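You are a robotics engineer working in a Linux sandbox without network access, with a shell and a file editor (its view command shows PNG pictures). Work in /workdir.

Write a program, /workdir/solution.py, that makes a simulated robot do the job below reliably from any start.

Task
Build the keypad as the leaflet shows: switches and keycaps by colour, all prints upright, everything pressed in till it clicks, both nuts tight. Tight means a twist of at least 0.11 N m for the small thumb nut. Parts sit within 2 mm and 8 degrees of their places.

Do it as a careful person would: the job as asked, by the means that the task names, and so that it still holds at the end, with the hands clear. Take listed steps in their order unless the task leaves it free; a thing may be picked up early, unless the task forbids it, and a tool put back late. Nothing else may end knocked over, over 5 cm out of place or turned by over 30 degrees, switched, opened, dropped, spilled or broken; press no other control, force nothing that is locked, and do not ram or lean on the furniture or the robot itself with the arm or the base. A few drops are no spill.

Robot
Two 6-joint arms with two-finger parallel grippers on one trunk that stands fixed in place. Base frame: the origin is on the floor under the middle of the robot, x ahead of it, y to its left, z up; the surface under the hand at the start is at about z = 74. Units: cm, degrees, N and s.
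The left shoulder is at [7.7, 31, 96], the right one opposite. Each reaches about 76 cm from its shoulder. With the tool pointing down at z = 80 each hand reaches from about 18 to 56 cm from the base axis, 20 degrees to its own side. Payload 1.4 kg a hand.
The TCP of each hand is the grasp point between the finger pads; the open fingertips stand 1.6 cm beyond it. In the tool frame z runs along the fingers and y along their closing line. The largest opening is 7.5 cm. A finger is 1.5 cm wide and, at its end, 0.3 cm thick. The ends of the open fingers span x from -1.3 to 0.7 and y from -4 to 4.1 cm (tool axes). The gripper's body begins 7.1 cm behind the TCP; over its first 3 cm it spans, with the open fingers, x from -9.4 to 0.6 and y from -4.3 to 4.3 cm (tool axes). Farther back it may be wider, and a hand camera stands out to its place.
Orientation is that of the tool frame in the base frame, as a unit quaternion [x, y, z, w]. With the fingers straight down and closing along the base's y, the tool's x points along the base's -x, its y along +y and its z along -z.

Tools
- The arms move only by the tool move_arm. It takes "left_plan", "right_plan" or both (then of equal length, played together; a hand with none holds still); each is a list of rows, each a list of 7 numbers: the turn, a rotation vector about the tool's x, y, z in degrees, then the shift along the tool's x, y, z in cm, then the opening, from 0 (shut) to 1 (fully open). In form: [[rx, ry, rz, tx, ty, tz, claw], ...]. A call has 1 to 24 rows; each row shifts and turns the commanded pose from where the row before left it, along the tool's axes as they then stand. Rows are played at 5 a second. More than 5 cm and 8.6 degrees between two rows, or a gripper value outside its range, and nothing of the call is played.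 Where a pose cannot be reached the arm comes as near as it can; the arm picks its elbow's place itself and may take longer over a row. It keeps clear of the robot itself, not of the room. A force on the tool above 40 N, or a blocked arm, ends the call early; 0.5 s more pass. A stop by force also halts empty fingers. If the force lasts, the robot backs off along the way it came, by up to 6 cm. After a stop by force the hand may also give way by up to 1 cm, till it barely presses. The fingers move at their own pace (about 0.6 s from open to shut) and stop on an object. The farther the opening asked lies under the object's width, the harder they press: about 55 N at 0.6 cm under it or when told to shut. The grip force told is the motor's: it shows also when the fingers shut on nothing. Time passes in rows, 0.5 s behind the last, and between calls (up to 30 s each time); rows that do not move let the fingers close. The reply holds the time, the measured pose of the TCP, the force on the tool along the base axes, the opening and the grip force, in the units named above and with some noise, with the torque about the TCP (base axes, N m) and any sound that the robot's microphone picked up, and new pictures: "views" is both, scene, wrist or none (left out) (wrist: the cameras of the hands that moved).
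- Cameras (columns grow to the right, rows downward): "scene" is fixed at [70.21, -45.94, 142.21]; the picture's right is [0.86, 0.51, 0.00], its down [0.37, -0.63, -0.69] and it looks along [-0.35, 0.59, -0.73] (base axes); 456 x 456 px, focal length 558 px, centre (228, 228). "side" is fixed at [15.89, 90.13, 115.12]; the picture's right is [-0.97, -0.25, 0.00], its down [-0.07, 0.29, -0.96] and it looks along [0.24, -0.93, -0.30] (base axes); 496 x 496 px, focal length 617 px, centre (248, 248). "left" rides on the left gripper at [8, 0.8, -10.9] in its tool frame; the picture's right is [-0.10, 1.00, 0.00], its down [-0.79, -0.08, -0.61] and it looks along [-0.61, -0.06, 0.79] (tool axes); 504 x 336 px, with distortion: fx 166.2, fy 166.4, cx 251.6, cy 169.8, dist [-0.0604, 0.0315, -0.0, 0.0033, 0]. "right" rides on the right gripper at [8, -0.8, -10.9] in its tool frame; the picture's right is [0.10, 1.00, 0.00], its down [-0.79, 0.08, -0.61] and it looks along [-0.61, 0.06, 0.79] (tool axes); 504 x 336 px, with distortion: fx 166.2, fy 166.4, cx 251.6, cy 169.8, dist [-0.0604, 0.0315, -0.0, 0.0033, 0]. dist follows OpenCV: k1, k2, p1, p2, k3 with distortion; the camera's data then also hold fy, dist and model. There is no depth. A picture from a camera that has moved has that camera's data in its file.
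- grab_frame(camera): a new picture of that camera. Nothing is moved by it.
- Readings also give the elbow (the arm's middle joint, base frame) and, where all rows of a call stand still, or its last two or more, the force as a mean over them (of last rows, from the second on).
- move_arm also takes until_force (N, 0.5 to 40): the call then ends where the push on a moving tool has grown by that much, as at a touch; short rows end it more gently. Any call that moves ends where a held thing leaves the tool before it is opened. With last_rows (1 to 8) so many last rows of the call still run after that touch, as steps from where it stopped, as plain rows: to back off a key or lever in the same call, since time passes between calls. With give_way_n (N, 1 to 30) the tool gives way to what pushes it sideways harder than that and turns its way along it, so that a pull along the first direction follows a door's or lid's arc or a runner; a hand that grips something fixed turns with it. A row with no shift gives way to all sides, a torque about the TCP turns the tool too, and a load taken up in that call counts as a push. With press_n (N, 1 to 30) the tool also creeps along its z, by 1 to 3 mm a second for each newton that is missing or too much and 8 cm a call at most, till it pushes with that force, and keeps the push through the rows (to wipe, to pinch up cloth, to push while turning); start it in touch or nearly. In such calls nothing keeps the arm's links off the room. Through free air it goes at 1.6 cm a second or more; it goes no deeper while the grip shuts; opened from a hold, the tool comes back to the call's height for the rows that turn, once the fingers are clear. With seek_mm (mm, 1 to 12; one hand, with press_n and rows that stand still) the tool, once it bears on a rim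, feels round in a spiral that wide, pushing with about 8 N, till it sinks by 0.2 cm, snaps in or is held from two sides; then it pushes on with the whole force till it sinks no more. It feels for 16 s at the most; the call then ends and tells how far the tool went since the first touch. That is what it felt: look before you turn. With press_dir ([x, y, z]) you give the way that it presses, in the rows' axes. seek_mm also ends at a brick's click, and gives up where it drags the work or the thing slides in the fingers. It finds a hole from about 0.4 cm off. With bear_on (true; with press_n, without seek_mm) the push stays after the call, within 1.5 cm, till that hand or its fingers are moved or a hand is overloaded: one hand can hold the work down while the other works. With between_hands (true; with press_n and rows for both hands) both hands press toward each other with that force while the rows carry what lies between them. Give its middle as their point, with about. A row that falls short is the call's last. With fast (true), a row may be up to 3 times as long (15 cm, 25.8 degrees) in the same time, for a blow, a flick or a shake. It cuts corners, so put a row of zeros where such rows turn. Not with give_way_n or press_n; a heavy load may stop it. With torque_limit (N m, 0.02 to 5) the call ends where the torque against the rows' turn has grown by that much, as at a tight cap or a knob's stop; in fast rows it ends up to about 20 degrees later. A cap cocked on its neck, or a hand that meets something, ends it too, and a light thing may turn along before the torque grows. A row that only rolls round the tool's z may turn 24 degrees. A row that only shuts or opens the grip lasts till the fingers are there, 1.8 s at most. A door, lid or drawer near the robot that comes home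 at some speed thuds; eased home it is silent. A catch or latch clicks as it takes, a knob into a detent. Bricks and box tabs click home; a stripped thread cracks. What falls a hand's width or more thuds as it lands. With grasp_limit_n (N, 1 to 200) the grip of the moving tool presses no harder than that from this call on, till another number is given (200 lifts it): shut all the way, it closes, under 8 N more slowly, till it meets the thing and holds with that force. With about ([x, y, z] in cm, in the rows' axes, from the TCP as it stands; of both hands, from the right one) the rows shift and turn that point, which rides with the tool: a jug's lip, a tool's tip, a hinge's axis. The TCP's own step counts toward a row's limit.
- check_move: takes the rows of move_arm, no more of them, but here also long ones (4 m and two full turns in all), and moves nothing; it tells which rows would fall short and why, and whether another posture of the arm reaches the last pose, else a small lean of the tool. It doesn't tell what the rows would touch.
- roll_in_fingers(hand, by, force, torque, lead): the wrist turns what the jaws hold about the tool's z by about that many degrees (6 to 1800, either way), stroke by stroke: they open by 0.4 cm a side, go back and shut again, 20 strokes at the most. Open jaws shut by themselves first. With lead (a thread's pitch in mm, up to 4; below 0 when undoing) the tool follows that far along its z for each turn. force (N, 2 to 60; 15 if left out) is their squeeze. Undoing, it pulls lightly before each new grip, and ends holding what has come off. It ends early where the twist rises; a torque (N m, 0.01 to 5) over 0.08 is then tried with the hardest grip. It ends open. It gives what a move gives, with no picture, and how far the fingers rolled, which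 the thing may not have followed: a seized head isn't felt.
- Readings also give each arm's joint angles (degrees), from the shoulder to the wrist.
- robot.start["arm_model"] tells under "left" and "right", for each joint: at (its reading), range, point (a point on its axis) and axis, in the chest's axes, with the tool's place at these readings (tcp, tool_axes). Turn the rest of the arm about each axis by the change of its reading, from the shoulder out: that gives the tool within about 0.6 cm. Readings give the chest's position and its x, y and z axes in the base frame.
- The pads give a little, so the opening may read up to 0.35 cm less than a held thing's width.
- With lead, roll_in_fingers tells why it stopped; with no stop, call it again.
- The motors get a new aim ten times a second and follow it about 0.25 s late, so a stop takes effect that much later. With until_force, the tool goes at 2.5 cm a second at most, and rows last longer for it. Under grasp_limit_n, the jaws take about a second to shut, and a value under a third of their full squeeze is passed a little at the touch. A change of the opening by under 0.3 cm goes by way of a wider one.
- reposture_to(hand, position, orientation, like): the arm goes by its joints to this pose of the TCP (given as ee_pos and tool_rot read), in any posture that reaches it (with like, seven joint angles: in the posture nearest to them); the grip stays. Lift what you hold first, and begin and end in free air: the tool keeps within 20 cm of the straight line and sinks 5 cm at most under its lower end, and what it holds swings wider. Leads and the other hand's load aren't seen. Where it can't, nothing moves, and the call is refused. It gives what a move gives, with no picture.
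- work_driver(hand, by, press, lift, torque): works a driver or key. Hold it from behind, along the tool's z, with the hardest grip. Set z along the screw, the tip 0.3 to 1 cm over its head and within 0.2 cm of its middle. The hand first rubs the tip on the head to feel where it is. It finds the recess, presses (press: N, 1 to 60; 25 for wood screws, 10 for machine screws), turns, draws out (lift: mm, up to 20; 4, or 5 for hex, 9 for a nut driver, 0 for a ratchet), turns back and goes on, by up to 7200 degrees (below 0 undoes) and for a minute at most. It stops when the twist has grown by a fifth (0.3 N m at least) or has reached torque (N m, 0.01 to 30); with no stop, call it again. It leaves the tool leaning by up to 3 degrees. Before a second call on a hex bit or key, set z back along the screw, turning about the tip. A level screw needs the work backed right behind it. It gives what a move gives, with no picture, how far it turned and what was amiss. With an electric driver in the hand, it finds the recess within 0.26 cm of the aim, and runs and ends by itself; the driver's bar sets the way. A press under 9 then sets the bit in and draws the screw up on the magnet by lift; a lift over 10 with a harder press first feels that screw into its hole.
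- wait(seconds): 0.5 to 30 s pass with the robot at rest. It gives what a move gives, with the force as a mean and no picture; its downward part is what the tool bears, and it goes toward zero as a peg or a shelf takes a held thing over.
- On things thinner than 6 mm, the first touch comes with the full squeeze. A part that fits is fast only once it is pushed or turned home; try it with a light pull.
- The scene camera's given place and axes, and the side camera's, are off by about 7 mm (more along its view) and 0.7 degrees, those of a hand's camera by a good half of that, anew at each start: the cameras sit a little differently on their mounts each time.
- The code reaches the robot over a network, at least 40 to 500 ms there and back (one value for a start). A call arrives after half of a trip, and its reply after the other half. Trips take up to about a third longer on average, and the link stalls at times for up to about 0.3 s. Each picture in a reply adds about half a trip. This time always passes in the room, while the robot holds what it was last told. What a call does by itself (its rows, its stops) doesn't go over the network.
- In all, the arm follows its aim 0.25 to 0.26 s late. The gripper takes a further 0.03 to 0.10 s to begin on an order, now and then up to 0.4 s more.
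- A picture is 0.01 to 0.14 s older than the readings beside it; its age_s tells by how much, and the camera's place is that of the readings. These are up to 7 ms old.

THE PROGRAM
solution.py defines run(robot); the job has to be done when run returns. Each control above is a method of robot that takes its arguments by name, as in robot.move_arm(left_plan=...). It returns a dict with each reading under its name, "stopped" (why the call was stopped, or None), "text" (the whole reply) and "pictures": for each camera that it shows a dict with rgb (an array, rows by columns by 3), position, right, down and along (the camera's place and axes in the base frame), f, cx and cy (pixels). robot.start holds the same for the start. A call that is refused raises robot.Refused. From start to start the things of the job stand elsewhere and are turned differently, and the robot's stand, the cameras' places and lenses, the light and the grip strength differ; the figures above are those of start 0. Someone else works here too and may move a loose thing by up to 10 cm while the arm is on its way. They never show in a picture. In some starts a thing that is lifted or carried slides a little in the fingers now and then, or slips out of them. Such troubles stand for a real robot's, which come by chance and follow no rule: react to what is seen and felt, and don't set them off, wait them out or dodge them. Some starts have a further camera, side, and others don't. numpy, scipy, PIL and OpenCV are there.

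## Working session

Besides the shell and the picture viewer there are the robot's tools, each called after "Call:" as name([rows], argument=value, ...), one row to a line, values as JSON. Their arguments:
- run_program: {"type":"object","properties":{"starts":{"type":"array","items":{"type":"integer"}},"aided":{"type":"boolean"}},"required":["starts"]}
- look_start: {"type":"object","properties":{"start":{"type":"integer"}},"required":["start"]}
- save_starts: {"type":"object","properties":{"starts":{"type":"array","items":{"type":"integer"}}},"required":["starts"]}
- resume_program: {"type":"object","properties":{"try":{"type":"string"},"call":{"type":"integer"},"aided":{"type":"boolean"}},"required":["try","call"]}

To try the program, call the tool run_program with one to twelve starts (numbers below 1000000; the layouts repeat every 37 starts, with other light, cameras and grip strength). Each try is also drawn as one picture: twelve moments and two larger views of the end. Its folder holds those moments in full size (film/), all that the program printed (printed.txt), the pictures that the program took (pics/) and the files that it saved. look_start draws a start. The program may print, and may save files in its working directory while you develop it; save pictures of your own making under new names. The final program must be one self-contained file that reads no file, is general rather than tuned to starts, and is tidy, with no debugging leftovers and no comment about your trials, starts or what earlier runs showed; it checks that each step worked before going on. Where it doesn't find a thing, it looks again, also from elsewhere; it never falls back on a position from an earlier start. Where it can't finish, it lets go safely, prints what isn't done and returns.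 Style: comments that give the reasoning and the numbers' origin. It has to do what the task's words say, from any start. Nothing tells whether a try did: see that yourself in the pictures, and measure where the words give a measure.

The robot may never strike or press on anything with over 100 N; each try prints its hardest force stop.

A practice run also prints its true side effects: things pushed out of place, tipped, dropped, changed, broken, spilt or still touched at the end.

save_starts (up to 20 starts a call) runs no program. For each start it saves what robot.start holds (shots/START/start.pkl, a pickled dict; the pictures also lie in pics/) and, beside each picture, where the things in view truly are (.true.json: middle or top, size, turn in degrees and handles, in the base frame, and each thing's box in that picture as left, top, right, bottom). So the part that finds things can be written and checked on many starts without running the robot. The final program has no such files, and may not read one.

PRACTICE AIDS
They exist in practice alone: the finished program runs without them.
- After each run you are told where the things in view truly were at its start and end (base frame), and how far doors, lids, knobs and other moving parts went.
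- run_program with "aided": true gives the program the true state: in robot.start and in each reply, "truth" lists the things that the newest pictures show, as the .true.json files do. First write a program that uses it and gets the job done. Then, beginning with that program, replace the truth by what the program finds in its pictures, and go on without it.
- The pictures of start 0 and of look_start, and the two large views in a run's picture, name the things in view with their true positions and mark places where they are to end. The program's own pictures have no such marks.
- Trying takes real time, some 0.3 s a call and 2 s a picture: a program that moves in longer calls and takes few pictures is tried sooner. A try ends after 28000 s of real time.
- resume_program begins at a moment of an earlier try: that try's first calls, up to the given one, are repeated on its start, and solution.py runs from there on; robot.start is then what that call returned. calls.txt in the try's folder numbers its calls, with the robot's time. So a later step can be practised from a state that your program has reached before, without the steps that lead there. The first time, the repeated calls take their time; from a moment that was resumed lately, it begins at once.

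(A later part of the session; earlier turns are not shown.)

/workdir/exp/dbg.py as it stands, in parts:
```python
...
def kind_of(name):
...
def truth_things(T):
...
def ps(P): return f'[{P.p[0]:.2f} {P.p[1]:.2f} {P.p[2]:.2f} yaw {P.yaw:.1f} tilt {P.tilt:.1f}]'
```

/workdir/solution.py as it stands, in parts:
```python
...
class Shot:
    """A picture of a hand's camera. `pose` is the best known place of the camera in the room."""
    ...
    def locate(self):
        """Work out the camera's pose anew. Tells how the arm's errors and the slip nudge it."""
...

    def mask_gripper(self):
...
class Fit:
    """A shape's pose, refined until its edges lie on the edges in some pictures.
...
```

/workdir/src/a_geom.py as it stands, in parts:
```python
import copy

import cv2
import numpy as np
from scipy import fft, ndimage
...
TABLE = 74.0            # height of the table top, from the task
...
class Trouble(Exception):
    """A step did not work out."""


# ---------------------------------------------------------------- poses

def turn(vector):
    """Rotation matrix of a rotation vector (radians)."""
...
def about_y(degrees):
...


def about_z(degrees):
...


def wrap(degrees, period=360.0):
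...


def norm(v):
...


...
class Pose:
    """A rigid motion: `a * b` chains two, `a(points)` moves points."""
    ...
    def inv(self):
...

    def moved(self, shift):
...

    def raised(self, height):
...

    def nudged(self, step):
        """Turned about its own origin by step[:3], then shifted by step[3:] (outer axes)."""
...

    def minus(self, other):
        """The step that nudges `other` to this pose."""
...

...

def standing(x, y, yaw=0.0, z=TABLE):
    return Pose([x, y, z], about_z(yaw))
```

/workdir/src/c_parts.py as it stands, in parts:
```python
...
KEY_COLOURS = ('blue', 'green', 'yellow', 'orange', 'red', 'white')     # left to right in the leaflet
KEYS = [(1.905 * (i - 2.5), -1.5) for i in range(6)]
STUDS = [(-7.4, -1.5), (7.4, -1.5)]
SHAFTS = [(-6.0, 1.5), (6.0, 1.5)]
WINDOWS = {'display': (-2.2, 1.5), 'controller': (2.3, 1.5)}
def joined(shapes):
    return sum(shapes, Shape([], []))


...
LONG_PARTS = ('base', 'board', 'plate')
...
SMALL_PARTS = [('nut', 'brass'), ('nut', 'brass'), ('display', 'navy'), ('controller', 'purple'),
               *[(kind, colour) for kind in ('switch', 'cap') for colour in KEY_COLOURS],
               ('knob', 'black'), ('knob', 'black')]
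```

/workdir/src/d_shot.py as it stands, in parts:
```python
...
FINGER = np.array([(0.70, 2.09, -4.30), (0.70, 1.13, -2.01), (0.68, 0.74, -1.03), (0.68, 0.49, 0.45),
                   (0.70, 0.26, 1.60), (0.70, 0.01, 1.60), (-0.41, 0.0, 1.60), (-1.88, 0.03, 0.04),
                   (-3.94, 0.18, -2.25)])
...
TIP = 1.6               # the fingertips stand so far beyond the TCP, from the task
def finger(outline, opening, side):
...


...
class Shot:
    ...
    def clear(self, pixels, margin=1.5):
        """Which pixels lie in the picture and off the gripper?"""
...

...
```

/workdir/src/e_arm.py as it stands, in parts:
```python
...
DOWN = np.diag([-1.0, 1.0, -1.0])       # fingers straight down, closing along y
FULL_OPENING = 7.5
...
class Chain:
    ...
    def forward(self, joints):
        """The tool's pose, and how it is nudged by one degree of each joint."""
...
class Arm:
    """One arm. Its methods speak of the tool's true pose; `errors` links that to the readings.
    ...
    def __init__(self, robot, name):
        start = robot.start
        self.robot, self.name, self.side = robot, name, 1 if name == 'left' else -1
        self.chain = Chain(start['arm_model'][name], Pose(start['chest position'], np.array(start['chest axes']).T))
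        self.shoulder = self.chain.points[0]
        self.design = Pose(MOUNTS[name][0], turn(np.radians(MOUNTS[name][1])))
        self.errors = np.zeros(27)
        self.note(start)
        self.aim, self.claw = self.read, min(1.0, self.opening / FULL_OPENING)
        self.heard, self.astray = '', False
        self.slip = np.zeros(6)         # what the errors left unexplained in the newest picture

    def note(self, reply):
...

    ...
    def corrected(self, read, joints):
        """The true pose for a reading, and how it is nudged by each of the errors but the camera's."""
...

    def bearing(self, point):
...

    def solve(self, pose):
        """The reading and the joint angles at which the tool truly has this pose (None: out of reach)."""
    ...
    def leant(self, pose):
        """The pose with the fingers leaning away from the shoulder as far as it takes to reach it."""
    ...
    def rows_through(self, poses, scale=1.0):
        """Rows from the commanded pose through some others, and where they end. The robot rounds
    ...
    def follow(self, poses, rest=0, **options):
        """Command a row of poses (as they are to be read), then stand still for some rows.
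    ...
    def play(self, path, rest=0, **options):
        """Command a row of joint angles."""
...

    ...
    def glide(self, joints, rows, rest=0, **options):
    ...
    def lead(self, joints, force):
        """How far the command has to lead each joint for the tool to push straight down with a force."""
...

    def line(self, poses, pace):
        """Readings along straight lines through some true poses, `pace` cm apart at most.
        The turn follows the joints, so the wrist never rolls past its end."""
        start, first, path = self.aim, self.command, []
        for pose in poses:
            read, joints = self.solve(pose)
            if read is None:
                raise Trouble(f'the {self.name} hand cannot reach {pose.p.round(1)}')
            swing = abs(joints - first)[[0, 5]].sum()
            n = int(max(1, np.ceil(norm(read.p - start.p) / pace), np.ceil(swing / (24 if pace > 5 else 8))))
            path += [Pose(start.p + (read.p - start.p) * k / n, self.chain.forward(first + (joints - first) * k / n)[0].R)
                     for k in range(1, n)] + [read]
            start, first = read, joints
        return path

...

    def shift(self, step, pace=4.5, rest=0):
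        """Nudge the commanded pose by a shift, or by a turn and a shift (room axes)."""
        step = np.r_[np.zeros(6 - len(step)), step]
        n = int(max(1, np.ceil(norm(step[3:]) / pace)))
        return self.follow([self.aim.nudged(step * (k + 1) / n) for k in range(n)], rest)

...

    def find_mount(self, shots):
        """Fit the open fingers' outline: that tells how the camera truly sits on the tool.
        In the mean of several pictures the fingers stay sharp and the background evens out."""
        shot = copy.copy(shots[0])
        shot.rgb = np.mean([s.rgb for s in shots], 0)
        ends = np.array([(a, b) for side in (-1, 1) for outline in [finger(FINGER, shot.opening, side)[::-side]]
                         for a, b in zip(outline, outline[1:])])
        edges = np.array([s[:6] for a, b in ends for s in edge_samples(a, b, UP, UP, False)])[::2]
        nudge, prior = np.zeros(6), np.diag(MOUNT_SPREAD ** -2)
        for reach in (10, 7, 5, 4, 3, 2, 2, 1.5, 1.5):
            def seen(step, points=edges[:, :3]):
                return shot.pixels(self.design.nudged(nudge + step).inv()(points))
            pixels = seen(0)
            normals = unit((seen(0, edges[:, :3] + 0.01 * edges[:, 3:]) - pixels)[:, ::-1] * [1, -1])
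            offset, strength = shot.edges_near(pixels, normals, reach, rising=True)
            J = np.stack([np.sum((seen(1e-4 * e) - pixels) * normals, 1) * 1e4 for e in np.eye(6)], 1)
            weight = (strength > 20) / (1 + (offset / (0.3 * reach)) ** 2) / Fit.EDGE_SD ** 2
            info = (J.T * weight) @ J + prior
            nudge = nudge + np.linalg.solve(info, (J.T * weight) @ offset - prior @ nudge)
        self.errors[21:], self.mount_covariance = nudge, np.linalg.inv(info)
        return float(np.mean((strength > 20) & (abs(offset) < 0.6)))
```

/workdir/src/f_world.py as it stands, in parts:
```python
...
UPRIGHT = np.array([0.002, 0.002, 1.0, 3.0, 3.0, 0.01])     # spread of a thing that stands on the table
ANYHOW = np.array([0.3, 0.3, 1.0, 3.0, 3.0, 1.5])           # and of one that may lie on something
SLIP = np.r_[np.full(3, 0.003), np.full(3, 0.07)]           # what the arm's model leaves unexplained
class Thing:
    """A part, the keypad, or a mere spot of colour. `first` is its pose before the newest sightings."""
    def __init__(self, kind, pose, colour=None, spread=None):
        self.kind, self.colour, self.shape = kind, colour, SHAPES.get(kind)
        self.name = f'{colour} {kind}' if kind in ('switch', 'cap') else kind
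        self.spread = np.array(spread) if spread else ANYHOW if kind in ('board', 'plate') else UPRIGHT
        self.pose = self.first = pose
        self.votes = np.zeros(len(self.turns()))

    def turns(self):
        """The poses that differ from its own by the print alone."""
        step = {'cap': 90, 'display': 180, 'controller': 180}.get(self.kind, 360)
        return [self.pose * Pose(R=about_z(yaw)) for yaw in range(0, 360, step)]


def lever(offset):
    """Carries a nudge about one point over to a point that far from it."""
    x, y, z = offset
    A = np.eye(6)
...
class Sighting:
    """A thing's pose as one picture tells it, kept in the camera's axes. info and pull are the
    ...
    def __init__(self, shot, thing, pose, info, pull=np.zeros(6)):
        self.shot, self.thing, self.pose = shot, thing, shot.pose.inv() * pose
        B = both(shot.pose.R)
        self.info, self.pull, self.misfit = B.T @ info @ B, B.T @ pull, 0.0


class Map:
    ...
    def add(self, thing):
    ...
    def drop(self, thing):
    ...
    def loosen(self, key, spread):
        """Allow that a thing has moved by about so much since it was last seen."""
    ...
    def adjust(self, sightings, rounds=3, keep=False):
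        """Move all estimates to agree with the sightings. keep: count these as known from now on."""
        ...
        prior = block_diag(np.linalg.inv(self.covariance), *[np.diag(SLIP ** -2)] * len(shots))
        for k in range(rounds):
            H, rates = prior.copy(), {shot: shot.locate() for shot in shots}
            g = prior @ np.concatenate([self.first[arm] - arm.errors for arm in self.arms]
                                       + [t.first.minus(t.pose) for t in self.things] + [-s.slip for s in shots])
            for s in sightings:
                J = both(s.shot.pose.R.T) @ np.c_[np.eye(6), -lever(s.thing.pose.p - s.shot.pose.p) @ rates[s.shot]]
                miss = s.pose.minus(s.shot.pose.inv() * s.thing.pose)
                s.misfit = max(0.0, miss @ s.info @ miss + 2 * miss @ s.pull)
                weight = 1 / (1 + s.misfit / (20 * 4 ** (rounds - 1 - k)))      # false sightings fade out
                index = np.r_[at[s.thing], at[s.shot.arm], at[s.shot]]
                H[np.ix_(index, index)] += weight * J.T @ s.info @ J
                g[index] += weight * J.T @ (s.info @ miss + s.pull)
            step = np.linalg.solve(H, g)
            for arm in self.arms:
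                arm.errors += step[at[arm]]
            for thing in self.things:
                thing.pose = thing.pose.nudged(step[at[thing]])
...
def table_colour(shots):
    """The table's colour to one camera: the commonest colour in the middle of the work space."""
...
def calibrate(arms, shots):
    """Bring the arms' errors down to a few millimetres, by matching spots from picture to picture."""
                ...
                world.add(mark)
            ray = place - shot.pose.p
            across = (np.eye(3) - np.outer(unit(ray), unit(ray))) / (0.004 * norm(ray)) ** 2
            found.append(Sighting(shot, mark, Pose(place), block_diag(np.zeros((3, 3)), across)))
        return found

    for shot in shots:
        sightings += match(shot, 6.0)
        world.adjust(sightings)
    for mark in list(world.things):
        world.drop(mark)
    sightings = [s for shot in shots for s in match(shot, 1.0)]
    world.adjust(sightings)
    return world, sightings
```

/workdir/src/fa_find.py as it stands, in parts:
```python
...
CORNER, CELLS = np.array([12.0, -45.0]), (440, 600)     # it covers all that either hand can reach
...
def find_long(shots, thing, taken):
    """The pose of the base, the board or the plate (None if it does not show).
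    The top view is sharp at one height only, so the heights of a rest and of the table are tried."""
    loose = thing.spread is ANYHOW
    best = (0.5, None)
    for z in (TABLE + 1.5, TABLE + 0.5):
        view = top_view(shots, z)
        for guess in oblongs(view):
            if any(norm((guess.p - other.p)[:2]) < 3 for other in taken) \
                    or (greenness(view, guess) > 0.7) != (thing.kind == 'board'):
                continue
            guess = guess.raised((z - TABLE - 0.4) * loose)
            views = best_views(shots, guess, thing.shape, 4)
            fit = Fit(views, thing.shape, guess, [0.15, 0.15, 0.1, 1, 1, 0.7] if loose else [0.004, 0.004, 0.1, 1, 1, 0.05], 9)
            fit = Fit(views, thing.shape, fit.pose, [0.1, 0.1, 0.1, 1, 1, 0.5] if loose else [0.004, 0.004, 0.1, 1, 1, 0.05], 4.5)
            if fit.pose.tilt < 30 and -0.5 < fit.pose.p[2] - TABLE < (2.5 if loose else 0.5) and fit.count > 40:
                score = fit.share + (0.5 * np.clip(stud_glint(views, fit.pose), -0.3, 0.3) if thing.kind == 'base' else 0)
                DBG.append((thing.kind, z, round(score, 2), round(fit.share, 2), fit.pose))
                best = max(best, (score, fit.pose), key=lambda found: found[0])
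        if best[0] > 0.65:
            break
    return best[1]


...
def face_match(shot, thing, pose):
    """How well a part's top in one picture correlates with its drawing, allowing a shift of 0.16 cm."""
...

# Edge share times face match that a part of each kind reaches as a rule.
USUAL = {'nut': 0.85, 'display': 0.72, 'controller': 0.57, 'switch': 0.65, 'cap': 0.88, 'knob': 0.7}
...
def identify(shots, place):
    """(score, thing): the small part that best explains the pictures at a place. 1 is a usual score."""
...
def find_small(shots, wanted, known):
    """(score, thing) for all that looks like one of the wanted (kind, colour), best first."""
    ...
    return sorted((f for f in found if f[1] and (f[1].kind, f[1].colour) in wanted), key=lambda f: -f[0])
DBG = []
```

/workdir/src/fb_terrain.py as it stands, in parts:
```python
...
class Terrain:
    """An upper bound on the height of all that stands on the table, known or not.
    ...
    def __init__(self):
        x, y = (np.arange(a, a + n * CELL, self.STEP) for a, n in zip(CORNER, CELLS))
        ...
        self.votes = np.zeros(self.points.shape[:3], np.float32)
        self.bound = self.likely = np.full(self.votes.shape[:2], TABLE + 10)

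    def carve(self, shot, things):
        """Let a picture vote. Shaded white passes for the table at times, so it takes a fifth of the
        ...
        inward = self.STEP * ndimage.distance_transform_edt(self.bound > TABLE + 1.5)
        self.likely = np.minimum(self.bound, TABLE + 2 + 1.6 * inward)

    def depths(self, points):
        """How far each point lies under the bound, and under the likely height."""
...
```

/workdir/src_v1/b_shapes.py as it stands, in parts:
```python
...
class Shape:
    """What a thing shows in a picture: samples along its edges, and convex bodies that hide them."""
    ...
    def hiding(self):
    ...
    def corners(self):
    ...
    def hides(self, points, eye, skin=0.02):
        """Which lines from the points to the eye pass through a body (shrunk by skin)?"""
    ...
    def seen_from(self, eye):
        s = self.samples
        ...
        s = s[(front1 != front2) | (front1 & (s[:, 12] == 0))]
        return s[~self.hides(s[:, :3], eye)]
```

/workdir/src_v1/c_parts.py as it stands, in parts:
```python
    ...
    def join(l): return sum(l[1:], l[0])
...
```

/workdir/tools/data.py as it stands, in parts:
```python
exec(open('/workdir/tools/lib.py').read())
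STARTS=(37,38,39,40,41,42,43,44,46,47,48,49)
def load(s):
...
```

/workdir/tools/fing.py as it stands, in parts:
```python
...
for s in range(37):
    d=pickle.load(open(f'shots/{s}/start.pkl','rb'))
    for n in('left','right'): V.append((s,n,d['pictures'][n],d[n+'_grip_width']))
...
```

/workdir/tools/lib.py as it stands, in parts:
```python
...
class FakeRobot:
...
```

View /workdir/v/a.png

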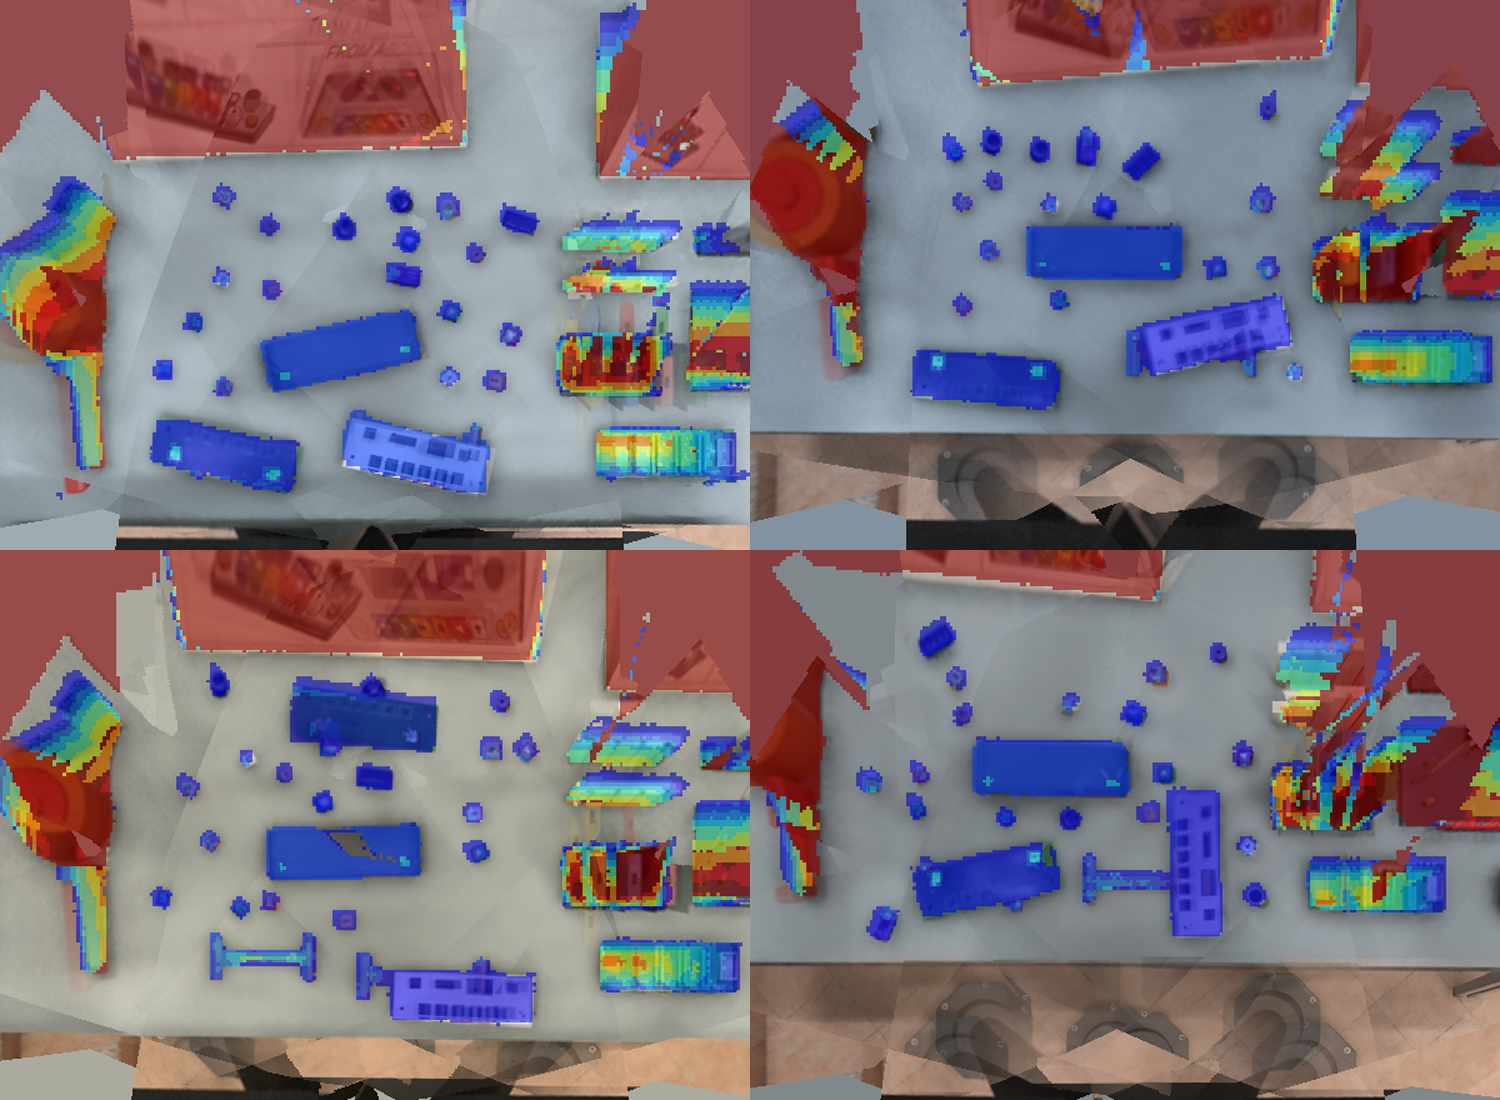

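```bash
cd /workdir; grep -A6 grab_frame runs/017_start15/texts.txt | head -12 | cut -c1-200; python - <<'E'
s=open('src/e_arm.py').read()
a=s.index("    def line(self, poses, pace):"); b=s.index("    def shift(self")
s=s[:a]+'''    def reach(self, pose):
        """The joint angles for a true pose."""
        joints = self.solve(pose)[1]
        if joints is None:
            raise Trouble(f'the {self.name} hand cannot reach {pose.p.round(1)}')
        return joints

    def allows(self, *poses):
        """Would the robot let the arm go through these poses? It keeps clear of its own body."""
        stations = [self.command, *map(self.reach, poses)]
        path = [joints for a, b in zip(stations, stations[1:]) for joints in np.linspace(a, b, 5)[1:]]
        rows = self.rows_through([self.chain.forward(joints)[0] for joints in path], 20)[0]
        return 'fall short' not in self.robot.check_move(**{self.name + '_plan': rows})['text']

    def rebase(self):
        """Rows are steps from the commanded pose, which no reading tells. A move by the joints sets it."""
        if self.astray:
            self.note(self.robot.reposture_to(hand=self.name, position=self.aim.p.tolist(),
                                              orientation=Rotation.from_matrix(self.aim.R).as_quat().tolist(),
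                                              like=self.reply[self.name + '_joint angles']))
            self.astray = False

    def move(self, pose, pace=4.5, rest=0):
        """Go straight to a near pose, `pace` cm a row at most."""
        return self.shift(self.chain.forward(self.reach(pose))[0].minus(self.aim), pace, rest)

'''+s[b:]
s=s.replace("self.heard, self.astray = '', False","self.heard, self.astray = '', True")
open('src/e_arm.py','w').write(s)
E
cat > src/g_plan.py <<'E'


# ---------------------------------------------------------------- choosing a grasp

# tips: the fingertips' height above the part's foot when it is held, such that they clear the plate.
# length, width: along its x and y. step: degrees between the ways the jaws may close on it.
# symmetry: the least turn that makes no difference. rim, seat: the height of its foot above the table
# when it just misses its place, and when it is in. play: by how much it may be off and still go in.
Spec = namedtuple('Spec', 'tips length width step symmetry rim seat play')
SPECS = {'board': Spec(-0.17, 16.8, 5.6, 180, 360, 3.25, 1.77, 0.10),
         'plate': Spec(0.0, 16.8, 5.6, 180, 360, 3.25, 2.0, 0.10),
         'nut': Spec(0.25, 1.6, 1.6, 30, 30, 3.32, 2.9, 0.06),
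         'display': Spec(0.75, 3.9, 1.85, 90, 360, 2.42, 1.92, 0.07),
         'controller': Spec(0.75, 3.4, 1.75, 90, 360, 2.42, 1.92, 0.06),
         'switch': Spec(0.6, 1.55, 1.55, 90, 90, 2.42, 1.95, 0.09),
         'cap': Spec(0.2, 1.8, 1.8, 90, 360, 3.45, 3.1, 0.12),
         'knob': Spec(0.4, 1.95, 1.95, 30, 30, 3.85, 2.9, 0.12)}
LEANS = (0, 8, -8, 16, -16, 24, 32, 39)     # at more than that the back of the finger meets the table
HOVER = 2.5             # the hand looks from so far above a grasp
SPARE = 1.4             # and opens so much wider than the part


def hand_points(opening):
    """Points on the fingers, the gripper's body (from the task) and the camera, in tool axes."""
    outline = np.vstack([np.linspace(a, b, 4, endpoint=False) for a, b in zip(FINGER, FINGER[1:])])
    outline = np.vstack([outline, outline[outline[:, 0] < 0] + [0, 0.25, 0], outline * [1, 0, 1]])
    body = [(x, y, -7.1) for x in np.linspace(-9.4, 0.6, 8) for y in np.linspace(-4.3, 4.3, 7)]
    camera = [(x, y, -9.0) for x in (4, 6, 8, 10) for y in (-2.5, 0, 2.5)]
    return np.vstack([finger(outline, opening, -1), finger(outline, opening, 1), body, camera])


def gap(points, shape):
    """The least distance from the points to a shape's bodies (a lower bound; below 0 inside)."""
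    return min(((points @ normals.T - offsets).max(1).min() for normals, offsets, _ in shape.bodies), default=9.0)


class Grasp:
    """A way to hold a part: the jaws are turned by `heading` about the part's upright, lean by `lean`
    about their closing line, and stand `along` cm off its middle. `tool` is their pose in its frame."""

    def __init__(self, arm, kind, heading, lean, along=0.0):
        spec = SPECS[kind]
        self.arm, self.heading, self.lean, self.along = arm, heading, lean, along
        self.width = spec.width if heading % 180 == 0 else spec.length
        self.opening = min(FULL_OPENING, self.width + SPARE)
        R = about_z(heading) @ about_y(-lean) @ DOWN
        # The tip's middle is at tool x = 0.15; a lean brings one of its corners, 0.55 off, down.
        self.tool = Pose([along, 0, spec.tips + 0.55 * abs(np.sin(np.radians(lean)))] - R @ [0.15, 0, TIP], R)

    def at(self, pose):
        """The tool's pose for the part at `pose`, raised if the fingers would be under the table."""
        tool = pose * self.tool
        return tool.raised(max(0, TABLE - tool(hand_points(self.width))[:, 2].min()))


class Planner:
    """Weighs the ways to carry one part to its place, by a cost in which 1 is a slight drawback."""

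    REGRASP = 3.0       # the cost of setting the part down in between

    def __init__(self, arms, terrain, thing, others):
        self.arms, self.terrain, self.thing, self.others = arms, terrain, thing, others
        self.spec = SPECS[thing.kind]
        self.verdicts = {}

    def strain(self, grasp, pose, spare=SPARE):
        """How awkward a grasp is with the part at a pose and the jaws that much wider than it."""
        tool = grasp.at(pose)
        joints = grasp.arm.solve(tool.raised(HOVER))[1]
        if joints is None or abs(joints[5]) > 112 or joints[2] < 20:
            return np.inf
        points = tool(hand_points(grasp.width + spare))
        room = gap(points, joined(t.shape.at(t.pose) for t in self.others if norm(t.pose.p - pose.p) < 20))
        bound, likely = self.terrain.depths(points[points[:, 2] > TABLE + 0.05])
        return (max(0, 60 - joints[2]) / 20) ** 2 + (max(0, abs(joints[5]) - 85) / 25) ** 2 \
            + (max(0, 0.15 - room) / 0.1) ** 2 + 25 * np.mean(bound > 0) + (max(0, likely.max() - 1) / 0.4) ** 2

    def allowed(self, grasp, pose):
        key = grasp, pose
        if key not in self.verdicts:
            tool = grasp.at(pose)
            self.verdicts[key] = grasp.arm.solve(tool)[0] and grasp.arm.allows(tool.raised(HOVER), tool)
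        return self.verdicts[key]

    def options(self, pose, spare, weight):
        """(cost, grasp) of all that reaches the part at a pose, the cheapest first. A lean costs, as it
        flattens the camera's view and lets the wrist give way."""
        offsets = (0, -3.5, 3.5) if self.thing.kind in LONG_PARTS else (0,)
        found = []
        for arm, lean, along, heading in product(self.arms, LEANS, offsets, range(0, 360, self.spec.step)):
            if norm((pose.p - arm.shoulder)[:2]) < 60 + lean / 3:
                grasp = Grasp(arm, self.thing.kind, heading, lean, along)
                found.append((self.strain(grasp, pose, spare) + weight * ((lean / 20) ** 2 + abs(lean) / 40)
                              + abs(along) / 5 + 2 * self.thing.failures.count((arm, heading, lean, along)), grasp))
        return sorted((option for option in found if option[0] < np.inf), key=lambda option: option[0])

    def spots(self, *arms):
        """Poses in which the part could stand free on the table, handy for these arms, the best first."""
        places = self.terrain.points[::4, ::4, 0].reshape(-1, 3).astype(float)
        cost = sum(((np.hypot(*(places - arm.shoulder)[:, :2].T) - 38) / 6) ** 2 for arm in arms) \
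            + (np.maximum(0, 32 - places[:, 0]) / 4) ** 2 + (np.maximum(0, abs(places[:, 1]) - 22) / 4) ** 2
        outline = [(x * self.spec.length / 2, y * self.spec.width / 2, 0) for x in np.linspace(-1, 1, 13) for y in (-1, 0, 1)]
        found = []
        for yaw in range(0, 360, 30):
            room = self.terrain.room(places[:, None] + outline @ about_z(yaw).T, self.others).min(1)
            total = cost + np.where(room > 0.5, (np.maximum(0, 2.6 - room) / 0.6) ** 2, np.inf)
            found += [(total[k], standing(*places[k, :2], yaw)) for k in np.argsort(total)[:3] if total[k] < np.inf]
        return sorted(found, key=lambda spot: spot[0])

    def spot(self, grasp, then=None):
        """Where to set the part down from a grasp, so that another one suits it there."""
        grasps = [g for g in (grasp, then) if g]
        spots = [(0.2 * cost + sum(self.strain(g, pose) for g in grasps), pose)
                 for cost, pose in self.spots(*[g.arm for g in grasps])]
        return next((pose for cost, pose in sorted(spots, key=lambda spot: spot[0])
                     if cost < np.inf and all(self.allowed(g, pose) for g in grasps)), None)

    def plan(self, target):
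        """(grasp, pose, final): how to pick the part up, where to put it, and whether that is the target.
        The pose may differ from the target by a turn that the part's symmetry allows."""
        source = self.thing.upright
        picks = self.options(source, SPARE, 0.3)
        places = [(cost + 0.5 * (g.heading % self.spec.step + (g.heading % 180 == 90 and self.spec.step == 90)), g)
                  for cost, g in self.options(target, 0.6, 1.0)]
        plans = [(s + t + self.REGRASP * (not direct), a, b, direct) for s, a in picks for t, b in places
                 for direct in [(a.arm, a.lean, a.along) == (b.arm, b.lean, b.along)
                                and (a.heading - b.heading) % self.spec.symmetry == 0]]
        tries = 0
        for cost, a, b, direct in sorted(plans, key=lambda plan: plan[0]):
            if (direct or tries < 4) and self.allowed(a, source) and self.allowed(b, target):
                say('  plan', self.thing.name, 'cost', float(cost), a.arm.name, a.heading, a.lean, a.along, 'direct' if direct else ('via', b.arm.name, b.heading, b.lean, b.along))  #D
                if direct:
                    return a, target * Pose(R=about_z(b.heading - a.heading)), True
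                tries += 1
                spot = self.spot(a, b)
                if spot:
                    return a, spot, False
        raise Trouble(f'no hand can bring the {self.thing.name} to its place')
E
python - <<'E'
s=open('/workdir/src/g_plan.py').read()
s=s.replace("""        places = [(cost + 0.5 * (g.heading % self.spec.step + (g.heading % 180 == 90 and self.spec.step == 90)), g)
                  for cost, g in self.options(target, 0.6, 1.0)]
""","""        places = self.options(target, 0.6, 1.0)
""")
open('/workdir/src/g_plan.py','w').write(s)
s=open('/workdir/src/a_geom.py').read()
s=s.replace("import copy\n","import copy\nfrom collections import namedtuple\nfrom itertools import product\n")
open('/workdir/src/a_geom.py','w').write(s)
s=open('/workdir/src/fb_terrain.py').read()
a=s.index("    def depths")
s=s[:a]+'''    def cells(self, points):
        cells = np.clip(np.round((points[..., :2] - CORNER) / self.STEP), 0, np.array(self.bound.shape) - 1)
        return tuple(np.moveaxis(cells.astype(int), -1, 0))

    def depths(self, points):
        """How far each point lies under the bound, and under the likely height."""
        return self.bound[self.cells(points)] - points[:, 2], self.likely[self.cells(points)] - points[:, 2]

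    def room(self, points, things):
        """How far each point is from all that is not bare table."""
        taken = ((self.bound > TABLE) | (self.points[..., 0, 0] < self.edge + 2)).astype(np.uint8)
        for thing in things:
            rows, columns = self.cells(thing.pose(thing.shape.corners()))
            cv2.fillConvexPoly(taken, cv2.convexHull(np.c_[columns, rows].astype(np.int32)), 1)
        return self.STEP * ndimage.distance_transform_edt(taken == 0)[self.cells(points)]

    def lift(self, points):
        """How far these points of a hand have to rise to pass over everything, with a margin of 2.5 cm
        to the sides and 1.2 cm below. Nothing but the leaflets is taller than 11 cm."""
        return max(0, np.max(self.roof[self.cells(points)] + 1.2 - points[:, 2]))
'''
s=s.replace("self.bound = self.likely = np.full(self.votes.shape[:2], TABLE + 10)","self.bound = self.likely = self.roof = np.full(self.votes.shape[:2], TABLE + 9)")
s=s.replace("        self.likely = np.minimum(self.bound, TABLE + 2 + 1.6 * inward)\n","        self.likely = np.minimum(self.bound, TABLE + 2 + 1.6 * inward)\n        self.roof = ndimage.maximum_filter(np.maximum(self.likely, np.minimum(self.bound, TABLE + 11)), 13)\n")
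open('/workdir/src/fb_terrain.py','w').write(s)
s=open('/workdir/src/f_world.py').read()
s=s.replace("""        self.votes = np.zeros(len(self.turns()))
""","""        self.votes = np.zeros(len(self.turns()))    # what the pictures say for each of its turns
        self.sure, self.failures = False, []        # seen from near; the grasps that went wrong
""")
s=s.replace("""for yaw in range(0, 360, step)]
""","""for yaw in range(0, 360, step)]

    @property
    def upright(self):
        return self.turns()[np.argmax(self.votes)]
""")
open('/workdir/src/f_world.py','w').write(s)
E
cat > tools/s13.py <<'E'
exec(open('/workdir/tools/lib.py').read())
OUT=[]
def say(*a): OUT.append(' '.join(f'{x:.1f}' if isinstance(x,float) else str(x) for x in a[1:]))
Arm.allows=lambda s,*p:True
def seat_of(th,n):
    xy={'board':(0,0),'plate':(0,0),'nut':STUDS[n%2],'knob':SHAFTS[n%2]}.get(th.kind) or WINDOWS.get(th.kind) or KEYS[KEY_COLOURS.index(th.colour)]
    return Pose([*xy,SPECS[th.kind].seat])
for s in range(int(sys.argv[1]),37,2):
    st=pickle.load(open(f'shots/{s}/start.pkl','rb')); rob=FakeRobot(st); arms=[Arm(rob,n) for n in('left','right')]
    T=json.load(open(glob.glob(f'shots/{s}/pics/*scene*.true.json')[0]))['things']; TT=truth_things(T); te=Terrain(); te.bound=te.likely=np.full(te.bound.shape,TABLE); te.edge=15
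    pad=TT[0]; t0=time.time(); OUT.clear()
    for th in TT[1:3]:
        th.pose=standing(*th.pose.p[:2],th.pose.yaw,75.2)
        try: Planner(arms,te,th,[t for t in TT[3:]]).plan(pad.pose*seat_of(th,0))
        except Trouble as e: OUT.append(str(e))
    print(s,ps(pad.pose)[:28],'|'.join(OUT),'%.1f'%(time.time()-t0))
E
(OMP_NUM_THREADS=1 python tools/s13.py 0 > v/o0 & OMP_NUM_THREADS=1 python tools/s13.py 1 > v/o1; wait); cat v/o0 v/o1 | sort -n
```

```text
--- 7 grab_frame {'camera': 'right'}
taken
--- 8 move_arm {'views': 'none'}
time_s: 9.9
left_ee_pos: [24.13, 37.84, 94.23]
left_tool_rot: [0.014, 1.0, 0.003, -0.009]
left_wrist_force: [0.6, -0.3, 0.0]
--
--- 11 grab_frame {'camera': 'right'}
taken
--- 12 move_arm {'views': 'none'}
time_s: 13.4
0 [35.60 3.50 74.00 yaw -77.0  board cost 0.5 left 0 0 0 direct|plate cost 0.0 left 0 0 0 direct 1.8
1 [46.00 2.80 74.00 yaw -90.0  board cost 0.5 left 0 8 0 direct|plate cost 1.3 left 0 8 0 direct 2.3
2 [35.30 6.00 74.00 yaw -90.0  board cost 0.0 left 0 0 0 direct|plate cost 0.0 left 0 0 0 direct 1.9
3 [36.00 -7.20 74.00 yaw -90.0 board cost 3.0 left 180 0 0 ('via', 'right', 180, 0, 0)|plate cost 0.0 right 180 0 0 direct 2.2
4 [41.60 3.80 74.00 yaw -87.0  board cost 6.5 right 0 39 -3.5 ('via', 'left', 0, 0, 0)|plate cost 0.0 left 0 0 0 direct 2.5
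5 [52.10 9.00 74.00 yaw -91.0  board cost 1.0 left 0 8 0 direct|plate cost 3.9 right 180 0 0 ('via', 'left', 180, 0, 0) 2.4
6 [46.50 -8.20 74.00 yaw -93.0 board cost 0.0 right 180 0 0 direct|plate cost 2.7 right 180 16 0 direct 1.8
7 [52.20 10.10 74.00 yaw 176.0 board cost 4.0 left 0 0 0 ('via', 'left', 180, 8, 0)|plate cost 4.6 left 180 24 3.5 direct 2.2
8 [42.00 6.90 74.00 yaw -85.0  board cost 0.0 left 0 0 0 direct|plate cost 0.0 left 0 0 0 direct 2.2
9 [46.00 7.80 74.00 yaw -90.0  board cost 1.1 left 0 0 0 direct|plate cost 3.0 right 180 0 0 ('via', 'left', 0, 0, 0) 2.4
10 [47.10 8.70 74.00 yaw -90.0  board cost 0.0 left 0 0 0 direct|plate cost 0.0 left 0 0 0 direct 1.8
11 [38.30 9.20 74.00 yaw -74.0  board cost 3.0 left 180 0 0 ('via', 'left', 0, 0, 0)|plate cost 0.3 left 0 0 0 direct 2.5
12 [45.10 -6.70 74.00 yaw 178.0 board cost 0.0 right 180 0 0 direct|plate cost 2.4 left 180 16 0 direct 1.9
13 [33.60 9.60 74.00 yaw -98.0  board cost 0.0 left 0 0 0 direct|plate cost 0.0 left 0 0 0 direct 2.0
14 [38.80 -8.90 74.00 yaw -92.0 board cost 1.4 right 180 0 3.5 direct|plate cost 0.0 right 180 0 0 direct 1.9
15 [41.00 -2.20 74.00 yaw -90.0 board cost 0.0 right 180 0 0 direct|plate cost 0.0 right 180 0 0 direct 2.0
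16 [37.20 12.20 74.00 yaw -87.0 board cost 0.0 left 0 0 0 direct|plate cost 2.3 left 180 -16 0 direct 2.0
17 [39.80 8.70 74.00 yaw -102.0 board cost 0.0 left 0 0 0 direct|plate cost 1.4 right 180 16 0 direct 2.2
18 [46.00 2.80 74.00 yaw -90.0  board cost 0.5 left 0 8 0 direct|plate cost 1.5 right 180 16 0 direct 2.6
19 [48.70 -2.70 74.00 yaw 82.0  board cost 2.4 left 0 -16 0 direct|plate cost 1.3 right 0 8 0 direct 2.6
20 [36.00 -7.20 74.00 yaw -90.0 board cost 3.7 right 0 0 -3.5 ('via', 'right', 180, 0, 0)|plate cost 0.0 right 180 0 0 direct 2.3
21 [36.00 2.80 74.00 yaw -90.0  board cost 1.6 left 0 16 0 direct|plate cost 1.4 left 0 16 0 direct 2.3
22 [36.00 12.80 74.00 yaw -90.0 board cost 0.8 left 0 -8 0 direct|plate cost 0.0 left 0 0 0 direct 2.1
23 [46.00 7.80 74.00 yaw -90.0  board cost 0.0 left 0 0 0 direct|plate cost 4.3 right 0 32 0 ('via', 'left', 0, 0, 0) 2.9
24 [36.00 -2.20 74.00 yaw -90.0 board cost 2.8 right 180 -8 -3.5 direct|plate cost 0.0 right 180 0 0 direct 2.0
25 [36.50 9.30 74.00 yaw -89.0  board cost 0.8 right 180 8 0 direct|plate cost 0.0 left 0 0 0 direct 2.0
26 [41.00 7.80 74.00 yaw -90.0  board cost 2.4 left 0 -16 0 direct|plate cost 0.0 left 0 0 0 direct 2.0
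27 [46.00 7.80 74.00 yaw -90.0  board cost 0.0 left 0 0 0 direct|plate cost 0.0 left 0 0 0 direct 2.0
28 [41.40 4.30 74.00 yaw -87.0  board cost 0.0 left 0 0 0 direct|plate cost 1.9 left 0 16 0 direct 2.2
29 [43.60 -1.30 74.00 yaw -77.0 board cost 0.5 right 180 8 0 direct|plate cost 0.9 right 0 0 0 direct 2.0
30 [49.10 -7.50 74.00 yaw -86.0 board cost 0.9 right 0 0 0 direct|plate cost 0.9 right 0 0 0 direct 1.8
31 [42.40 10.20 74.00 yaw -90.0 board cost 1.4 left 180 -8 0 direct|plate cost 0.7 left 0 0 0 direct 2.1
32 [46.10 3.40 74.00 yaw -90.0  board cost 0.4 left 0 0 0 direct|plate cost 3.4 right 0 0 0 ('via', 'left', 0, 8, 0) 3.2
33 [41.00 2.80 74.00 yaw -90.0  board cost 0.0 left 0 0 0 direct|plate cost 3.0 right 0 0 0 ('via', 'left', 0, 0, 0) 2.9
34 [44.80 -1.20 74.00 yaw 105.0 board cost 5.6 left 0 39 -3.5 ('via', 'right', 0, 0, 0)|plate cost 0.7 right 180 0 0 direct 2.5
35 [44.10 3.70 74.00 yaw -94.0  board cost 0.0 left 0 0 0 direct|plate cost 1.4 right 180 16 0 direct 2.1
36 [35.80 11.80 74.00 yaw -90.0 board cost 0.0 left 0 0 0 direct|plate cost 1.4 right 180 16 0 direct 2.2
```

```bash
cd /workdir; cat > src/h_bench.py <<'E'


# ---------------------------------------------------------------- moving about and looking

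CRUISE = TABLE + 8.7    # with the TCP so high, a held part passes 2 cm over the finished keypad
# Where each hand first looks from: x, y toward its own side, z, roll and lean. The postures differ
# widely, so that the joints' errors can be told apart.
SURVEY = [(30, 26, 91, 0, 0), (44, 23, 90, 70, 0), (46, 12, 87, -80, 0), (41, 3, 87, 0, 0),
          (31, 5, 87, 75, 0), (36, 12, 86, -20, 24), (27, 15, 89, -60, 0)]


class Bench:
    """The two arms at the table, and what they know of it."""

    def __init__(self, robot):
        self.arms = [Arm(robot, 'left'), Arm(robot, 'right')]
        self.terrain, self.world, self.busy = Terrain(), None, None
        self.pad = Thing('base', Pose(), 'black')       # it takes on the shape of all that is put on it
        self.wanted = [('board', 'green'), ('plate', 'white'), *SMALL_PARTS]    # the parts that lie about
        self.clues, self.decoys = [], []                # where to look for what is missing; false finds

    def travel(self, arm, goal, opening=None, load=np.zeros((0, 3))):
        """Go up, across and down to a pose. load: the corners of a held part, in tool axes.
        The way across goes by the joints, so it stays within reach."""
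        if self.busy not in (None, arm):
            self.park(self.busy)
        self.busy = arm
        arm.rebase()
        if opening:
            arm.claw = opening / FULL_OPENING
        hand = np.vstack([hand_points(FULL_OPENING), load])

        def lift(pose):
            return max(0, min(max(CRUISE - pose.p[2], self.terrain.lift(pose(hand))), TABLE + 17 - pose.p[2]))
        first, last = (arm.reach(arm.leant(pose.raised(lift(pose)))) for pose in (arm.tool, goal))
        path = np.linspace(first, last, 2 + int(np.max(abs(last - first) / [10, 8, 10, 14, 14, 18])))
        for joints in path[1:-1]:
            told, J = arm.chain.forward(joints)
            joints[1] += lift(arm.corrected(told, joints)[0]) / J[5, 1]
        across = [arm.chain.forward(joints)[0] for joints in path]
        down = between(across[-1], arm.chain.forward(arm.reach(goal))[0], 2.5)
        if not arm.follow(between(arm.aim, across[0], 3.5) + across + across[-1:] + down, fast=True):
            raise Trouble(f'the {arm.name} arm was stopped on its way')

    def park(self, arm):
        self.busy = None
        self.travel(arm, Pose([24, 38 * arm.side, 94], DOWN), FULL_OPENING)
        self.busy = None

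    def survey(self):
        """Look over the table with both hands, calibrate them by that, and list what lies there."""
        for arm in self.arms:
            self.park(arm)
        shots = []
        for arm in self.arms:
            for x, y, z, roll, lean in SURVEY:
                p = np.array([x, arm.side * y, z])
                R = about_z(arm.bearing(p)) @ about_y(-lean) @ about_z(arm.side * roll) @ DOWN
                with suppress(Trouble):
                    self.travel(arm, arm.leant(Pose(p, R)))
                shots.append(arm.shoot())
            own = shots[-len(SURVEY):]
            share = arm.find_mount(own)
            say('mount', arm.name, share)  #D
            arm.table_colour = table_colour(own)
            for shot in own:
                shot.locate()
                shot.mask_gripper()
        # The views of the middle go first, as they share the most spots.
        self.world = calibrate(self.arms, [shots[k + first] for first in (0, 7) for k in (3, 4, 5, 2, 1, 6, 0)])
        self.adopt(shots)
        self.update(shots)

    def sight(self, shot, thing, reach, load):
        """The fit of a known thing in a picture, if it shows well there."""
        long = thing.kind in LONG_PARTS
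        seen = shot.pose.inv()(thing.pose.p)
        if norm(seen) > 2.8 * (shot.pose.p[2] - TABLE) or not (long or seen[2] > 3 and shot.clear(shot.pixels(seen), 0)):
            return None
        others = joined(t.shape.hiding().at(t.pose) for t in self.world.things if t is not thing
                        and norm(t.pose.p - thing.pose.p) < 5 + 9 * long + 9 * (t.kind in LONG_PARTS))
        fit = Fit([shot], thing.shape, thing.pose, np.minimum(thing.spread, [0.03, 0.03, 0.1, 0.4, 0.4, 0.2])
                  + [0.003, 0.003, 0, 0, 0, 0.05], reach, others + load)
        if long: shot.long[thing.kind] = (round(fit.share, 2), fit.count)  #D
        return fit if fit.share > 0.45 and (fit.count > 40 if long else fit.in_view > 0.5) else None

    def update(self, shots, load=NOTHING):
        """Bring the map up to date with new pictures. Tells which things they show."""
        for shot in shots: shot.long = {}  #D
        for reach in (6, 2):
            fits = [(shot, thing, self.sight(shot, thing, reach, load)) for shot in shots for thing in self.world.things]
            fits = [(shot, thing, fit) for shot, thing, fit in fits if fit]
            self.world.adjust([Sighting(shot, thing, fit.pose, fit.info, fit.pull) for shot, thing, fit in fits],
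                              keep=reach == 2)
        for shot, thing, fit in fits:
            if fit.in_view > 0.9:
                vote(shot, thing, thing.turns())
        for shot in shots:
            self.terrain.carve(shot, self.world.things)
            keep(self, shot, fits)  #D
        return [thing for _, thing, _ in fits]

    def look(self, arm, thing=None, load=NOTHING):
        """Take a picture, above all of one thing. Returns it, and whether that thing is where it was."""
        shot = arm.shoot()
        for other in self.world.things:
            # Anything may have been nudged; the thing in question is to follow this picture alone.
            self.world.loosen(other, np.minimum(other.spread, [0.01, 0.01, 0.02, 0.15, 0.15, 0.05])
                              * (other.spread > 0.01) * (1 if other is thing else 0.1))
        shown = self.update([shot], load)
        arm.slip = shot.slip
        return shot, thing in shown

    def view(self, place, roll=0, height=CRUISE, thing=None):
        """Look at a place from above, with the nearer hand if it can."""
        for arm in sorted(self.arms, key=lambda arm: norm(place[:2] - arm.shoulder[:2])):
            outward = about_z(arm.bearing(np.r_[place[:2], 0]))
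            p = arm.shoulder + outward[:, 0] * np.clip(norm(place[:2] - arm.shoulder[:2]) - 4, 27, 54)
            pose = Pose([max(p[0], 28), p[1], height], outward @ about_z(roll) @ DOWN)
            with suppress(Trouble):
                pose = arm.leant(pose.raised(min(8, self.terrain.lift(pose(hand_points(FULL_OPENING))))))
                if arm.allows(pose):
                    self.travel(arm, pose, FULL_OPENING)
                    break
        return self.look(self.busy or self.arms[0], thing)

    def missing(self):
        missing = list(self.wanted)
        for thing in self.world.things:
            if thing is not self.pad:
                missing.remove((thing.kind, thing.colour))
        return missing

    def adopt(self, shots):
        """Add to the map what some new pictures show of the things that are missing."""
        long = [Thing(kind, Pose(), colour) for kind, colour in self.missing()[::-1] if kind in LONG_PARTS]
        for thing in long + [self.pad] * (self.pad not in self.world.things):
            pose = find_long(shots, thing, [t.pose for t in self.world.things if t.kind in LONG_PARTS
                                            and (t is not self.pad or len(shots) > 3)])
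            say('  adopt', thing.name, pose and ps(pose))  #D
            if pose:
                thing.pose = pose if thing is not self.pad else standing(*pose.p[:2], pose.yaw)
                thing.sure = True
                self.world.add(thing)
        small = [part for part in self.missing() if part[0] not in LONG_PARTS]
        for score, thing in find_small(shots, small, self.world.things) if small else ():
            decoy = any(name == thing.name and norm(p - thing.pose.p) < 1.5 for name, p in self.decoys)
            if score > (0.75 if decoy else 0.4) and (thing.kind, thing.colour) in self.missing():
                thing.sure = score > 0.8
                self.world.add(thing)
                if len(shots) < 14 or score < 0.8: say('  adopt', thing.name, ps(thing.pose), float(score))  #D
        if len(shots) == 14: say('  missing', self.missing())  #D

    def confirm(self, thing, shot, shown):
        """Is the thing what and where it was taken to be? If not, the map is put right by this picture."""
        if shown and thing.kind not in LONG_PARTS:
            score, found = identify([shot], thing.pose.p[:2])
            say('  identify', thing.name, '->', found and found.name, float(score), 'votes', thing.votes)  #D
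            shown = score > 0.35 and (found.name == thing.name or score < 0.6)
        if not shown:
            say('  NOT THERE', thing.name, ps(thing.pose), shot.long)  #D
            self.world.drop(thing)
            self.clues.insert(0, thing.pose.p)
            self.decoys.append((thing.name, thing.pose.p))
            self.adopt([shot])
        thing.sure = shown or thing.sure and thing in self.world.things
        return thing in self.world.things and shown

    def search(self, place, turn=0):
        self.adopt([self.view(place, turn + roll, CRUISE + 3)[0] for roll in (-35, 35)])

    def find(self, kind, colour, near):
        """A thing of this kind, the nearest to a point. If none is known, look where things were last
        seen, then over the whole table, and once more from other sides."""
        grid = [np.array([self.terrain.edge + x, y * side]) for side, ys in ((1, (8, 26)), (-1, (26, 8)))
                for y in ys for x in (10, 28, 42)[::1 if y == 8 else -1]]
        for place, turn in [*product(self.clues[:2], [0]), *product(grid, [0]), *product(grid, [50]), (None, 0)]:
            for _ in range(4):
                known = [t for t in self.world.things if t.kind == kind and (t is self.pad or t.colour == colour)]
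                thing = min(known, key=lambda t: norm(t.pose.p - near) + 50 * (not t.sure), default=None)
                if thing and (thing.sure or self.confirm(thing, *self.view(thing.pose.p, thing=thing))):
                    return thing
            if place is not None:
                say('  search', kind, colour, place, turn)  #D
                self.search(place, turn)
        raise NotFound(f'the {colour} {kind} is nowhere to be seen')
E
cat > src/i_job.py <<'E'


# ---------------------------------------------------------------- the job

# The leaflet's steps: what goes where.
STEPS = [('board', 'green', (0, 0)), ('plate', 'white', (0, 0)), *[('nut', 'brass', place) for place in STUDS],
         ('display', 'navy', WINDOWS['display']), ('controller', 'purple', WINDOWS['controller']),
         *[(kind, colour, place) for kind in ('switch', 'cap') for colour, place in zip(KEY_COLOURS, KEYS)],
         *[('knob', 'black', place) for place in SHAFTS]]


class Hold:
    """A part in a hand. `pose` is the part's, print upright, in tool axes."""

    def __init__(self, grasp, thing, pose):
        self.grasp, self.arm, self.thing, self.pose = grasp, grasp.arm, thing, pose
        self.spec = SPECS[thing.kind]

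    @property
    def firm(self):
        return -0.45 < self.arm.opening - self.grasp.width < 0.2    # the pads give by up to 0.35 cm

    @property
    def corners(self):
        return self.pose(self.thing.shape.corners())

    def fit(self, shot):
        """The part's pose in a picture. The pads fix all but its place between them and its turn about
        their closing line; a wide fit is believed only if it explains clearly more."""
        shot = copy.copy(shot)
        shot.pose = self.arm.mount
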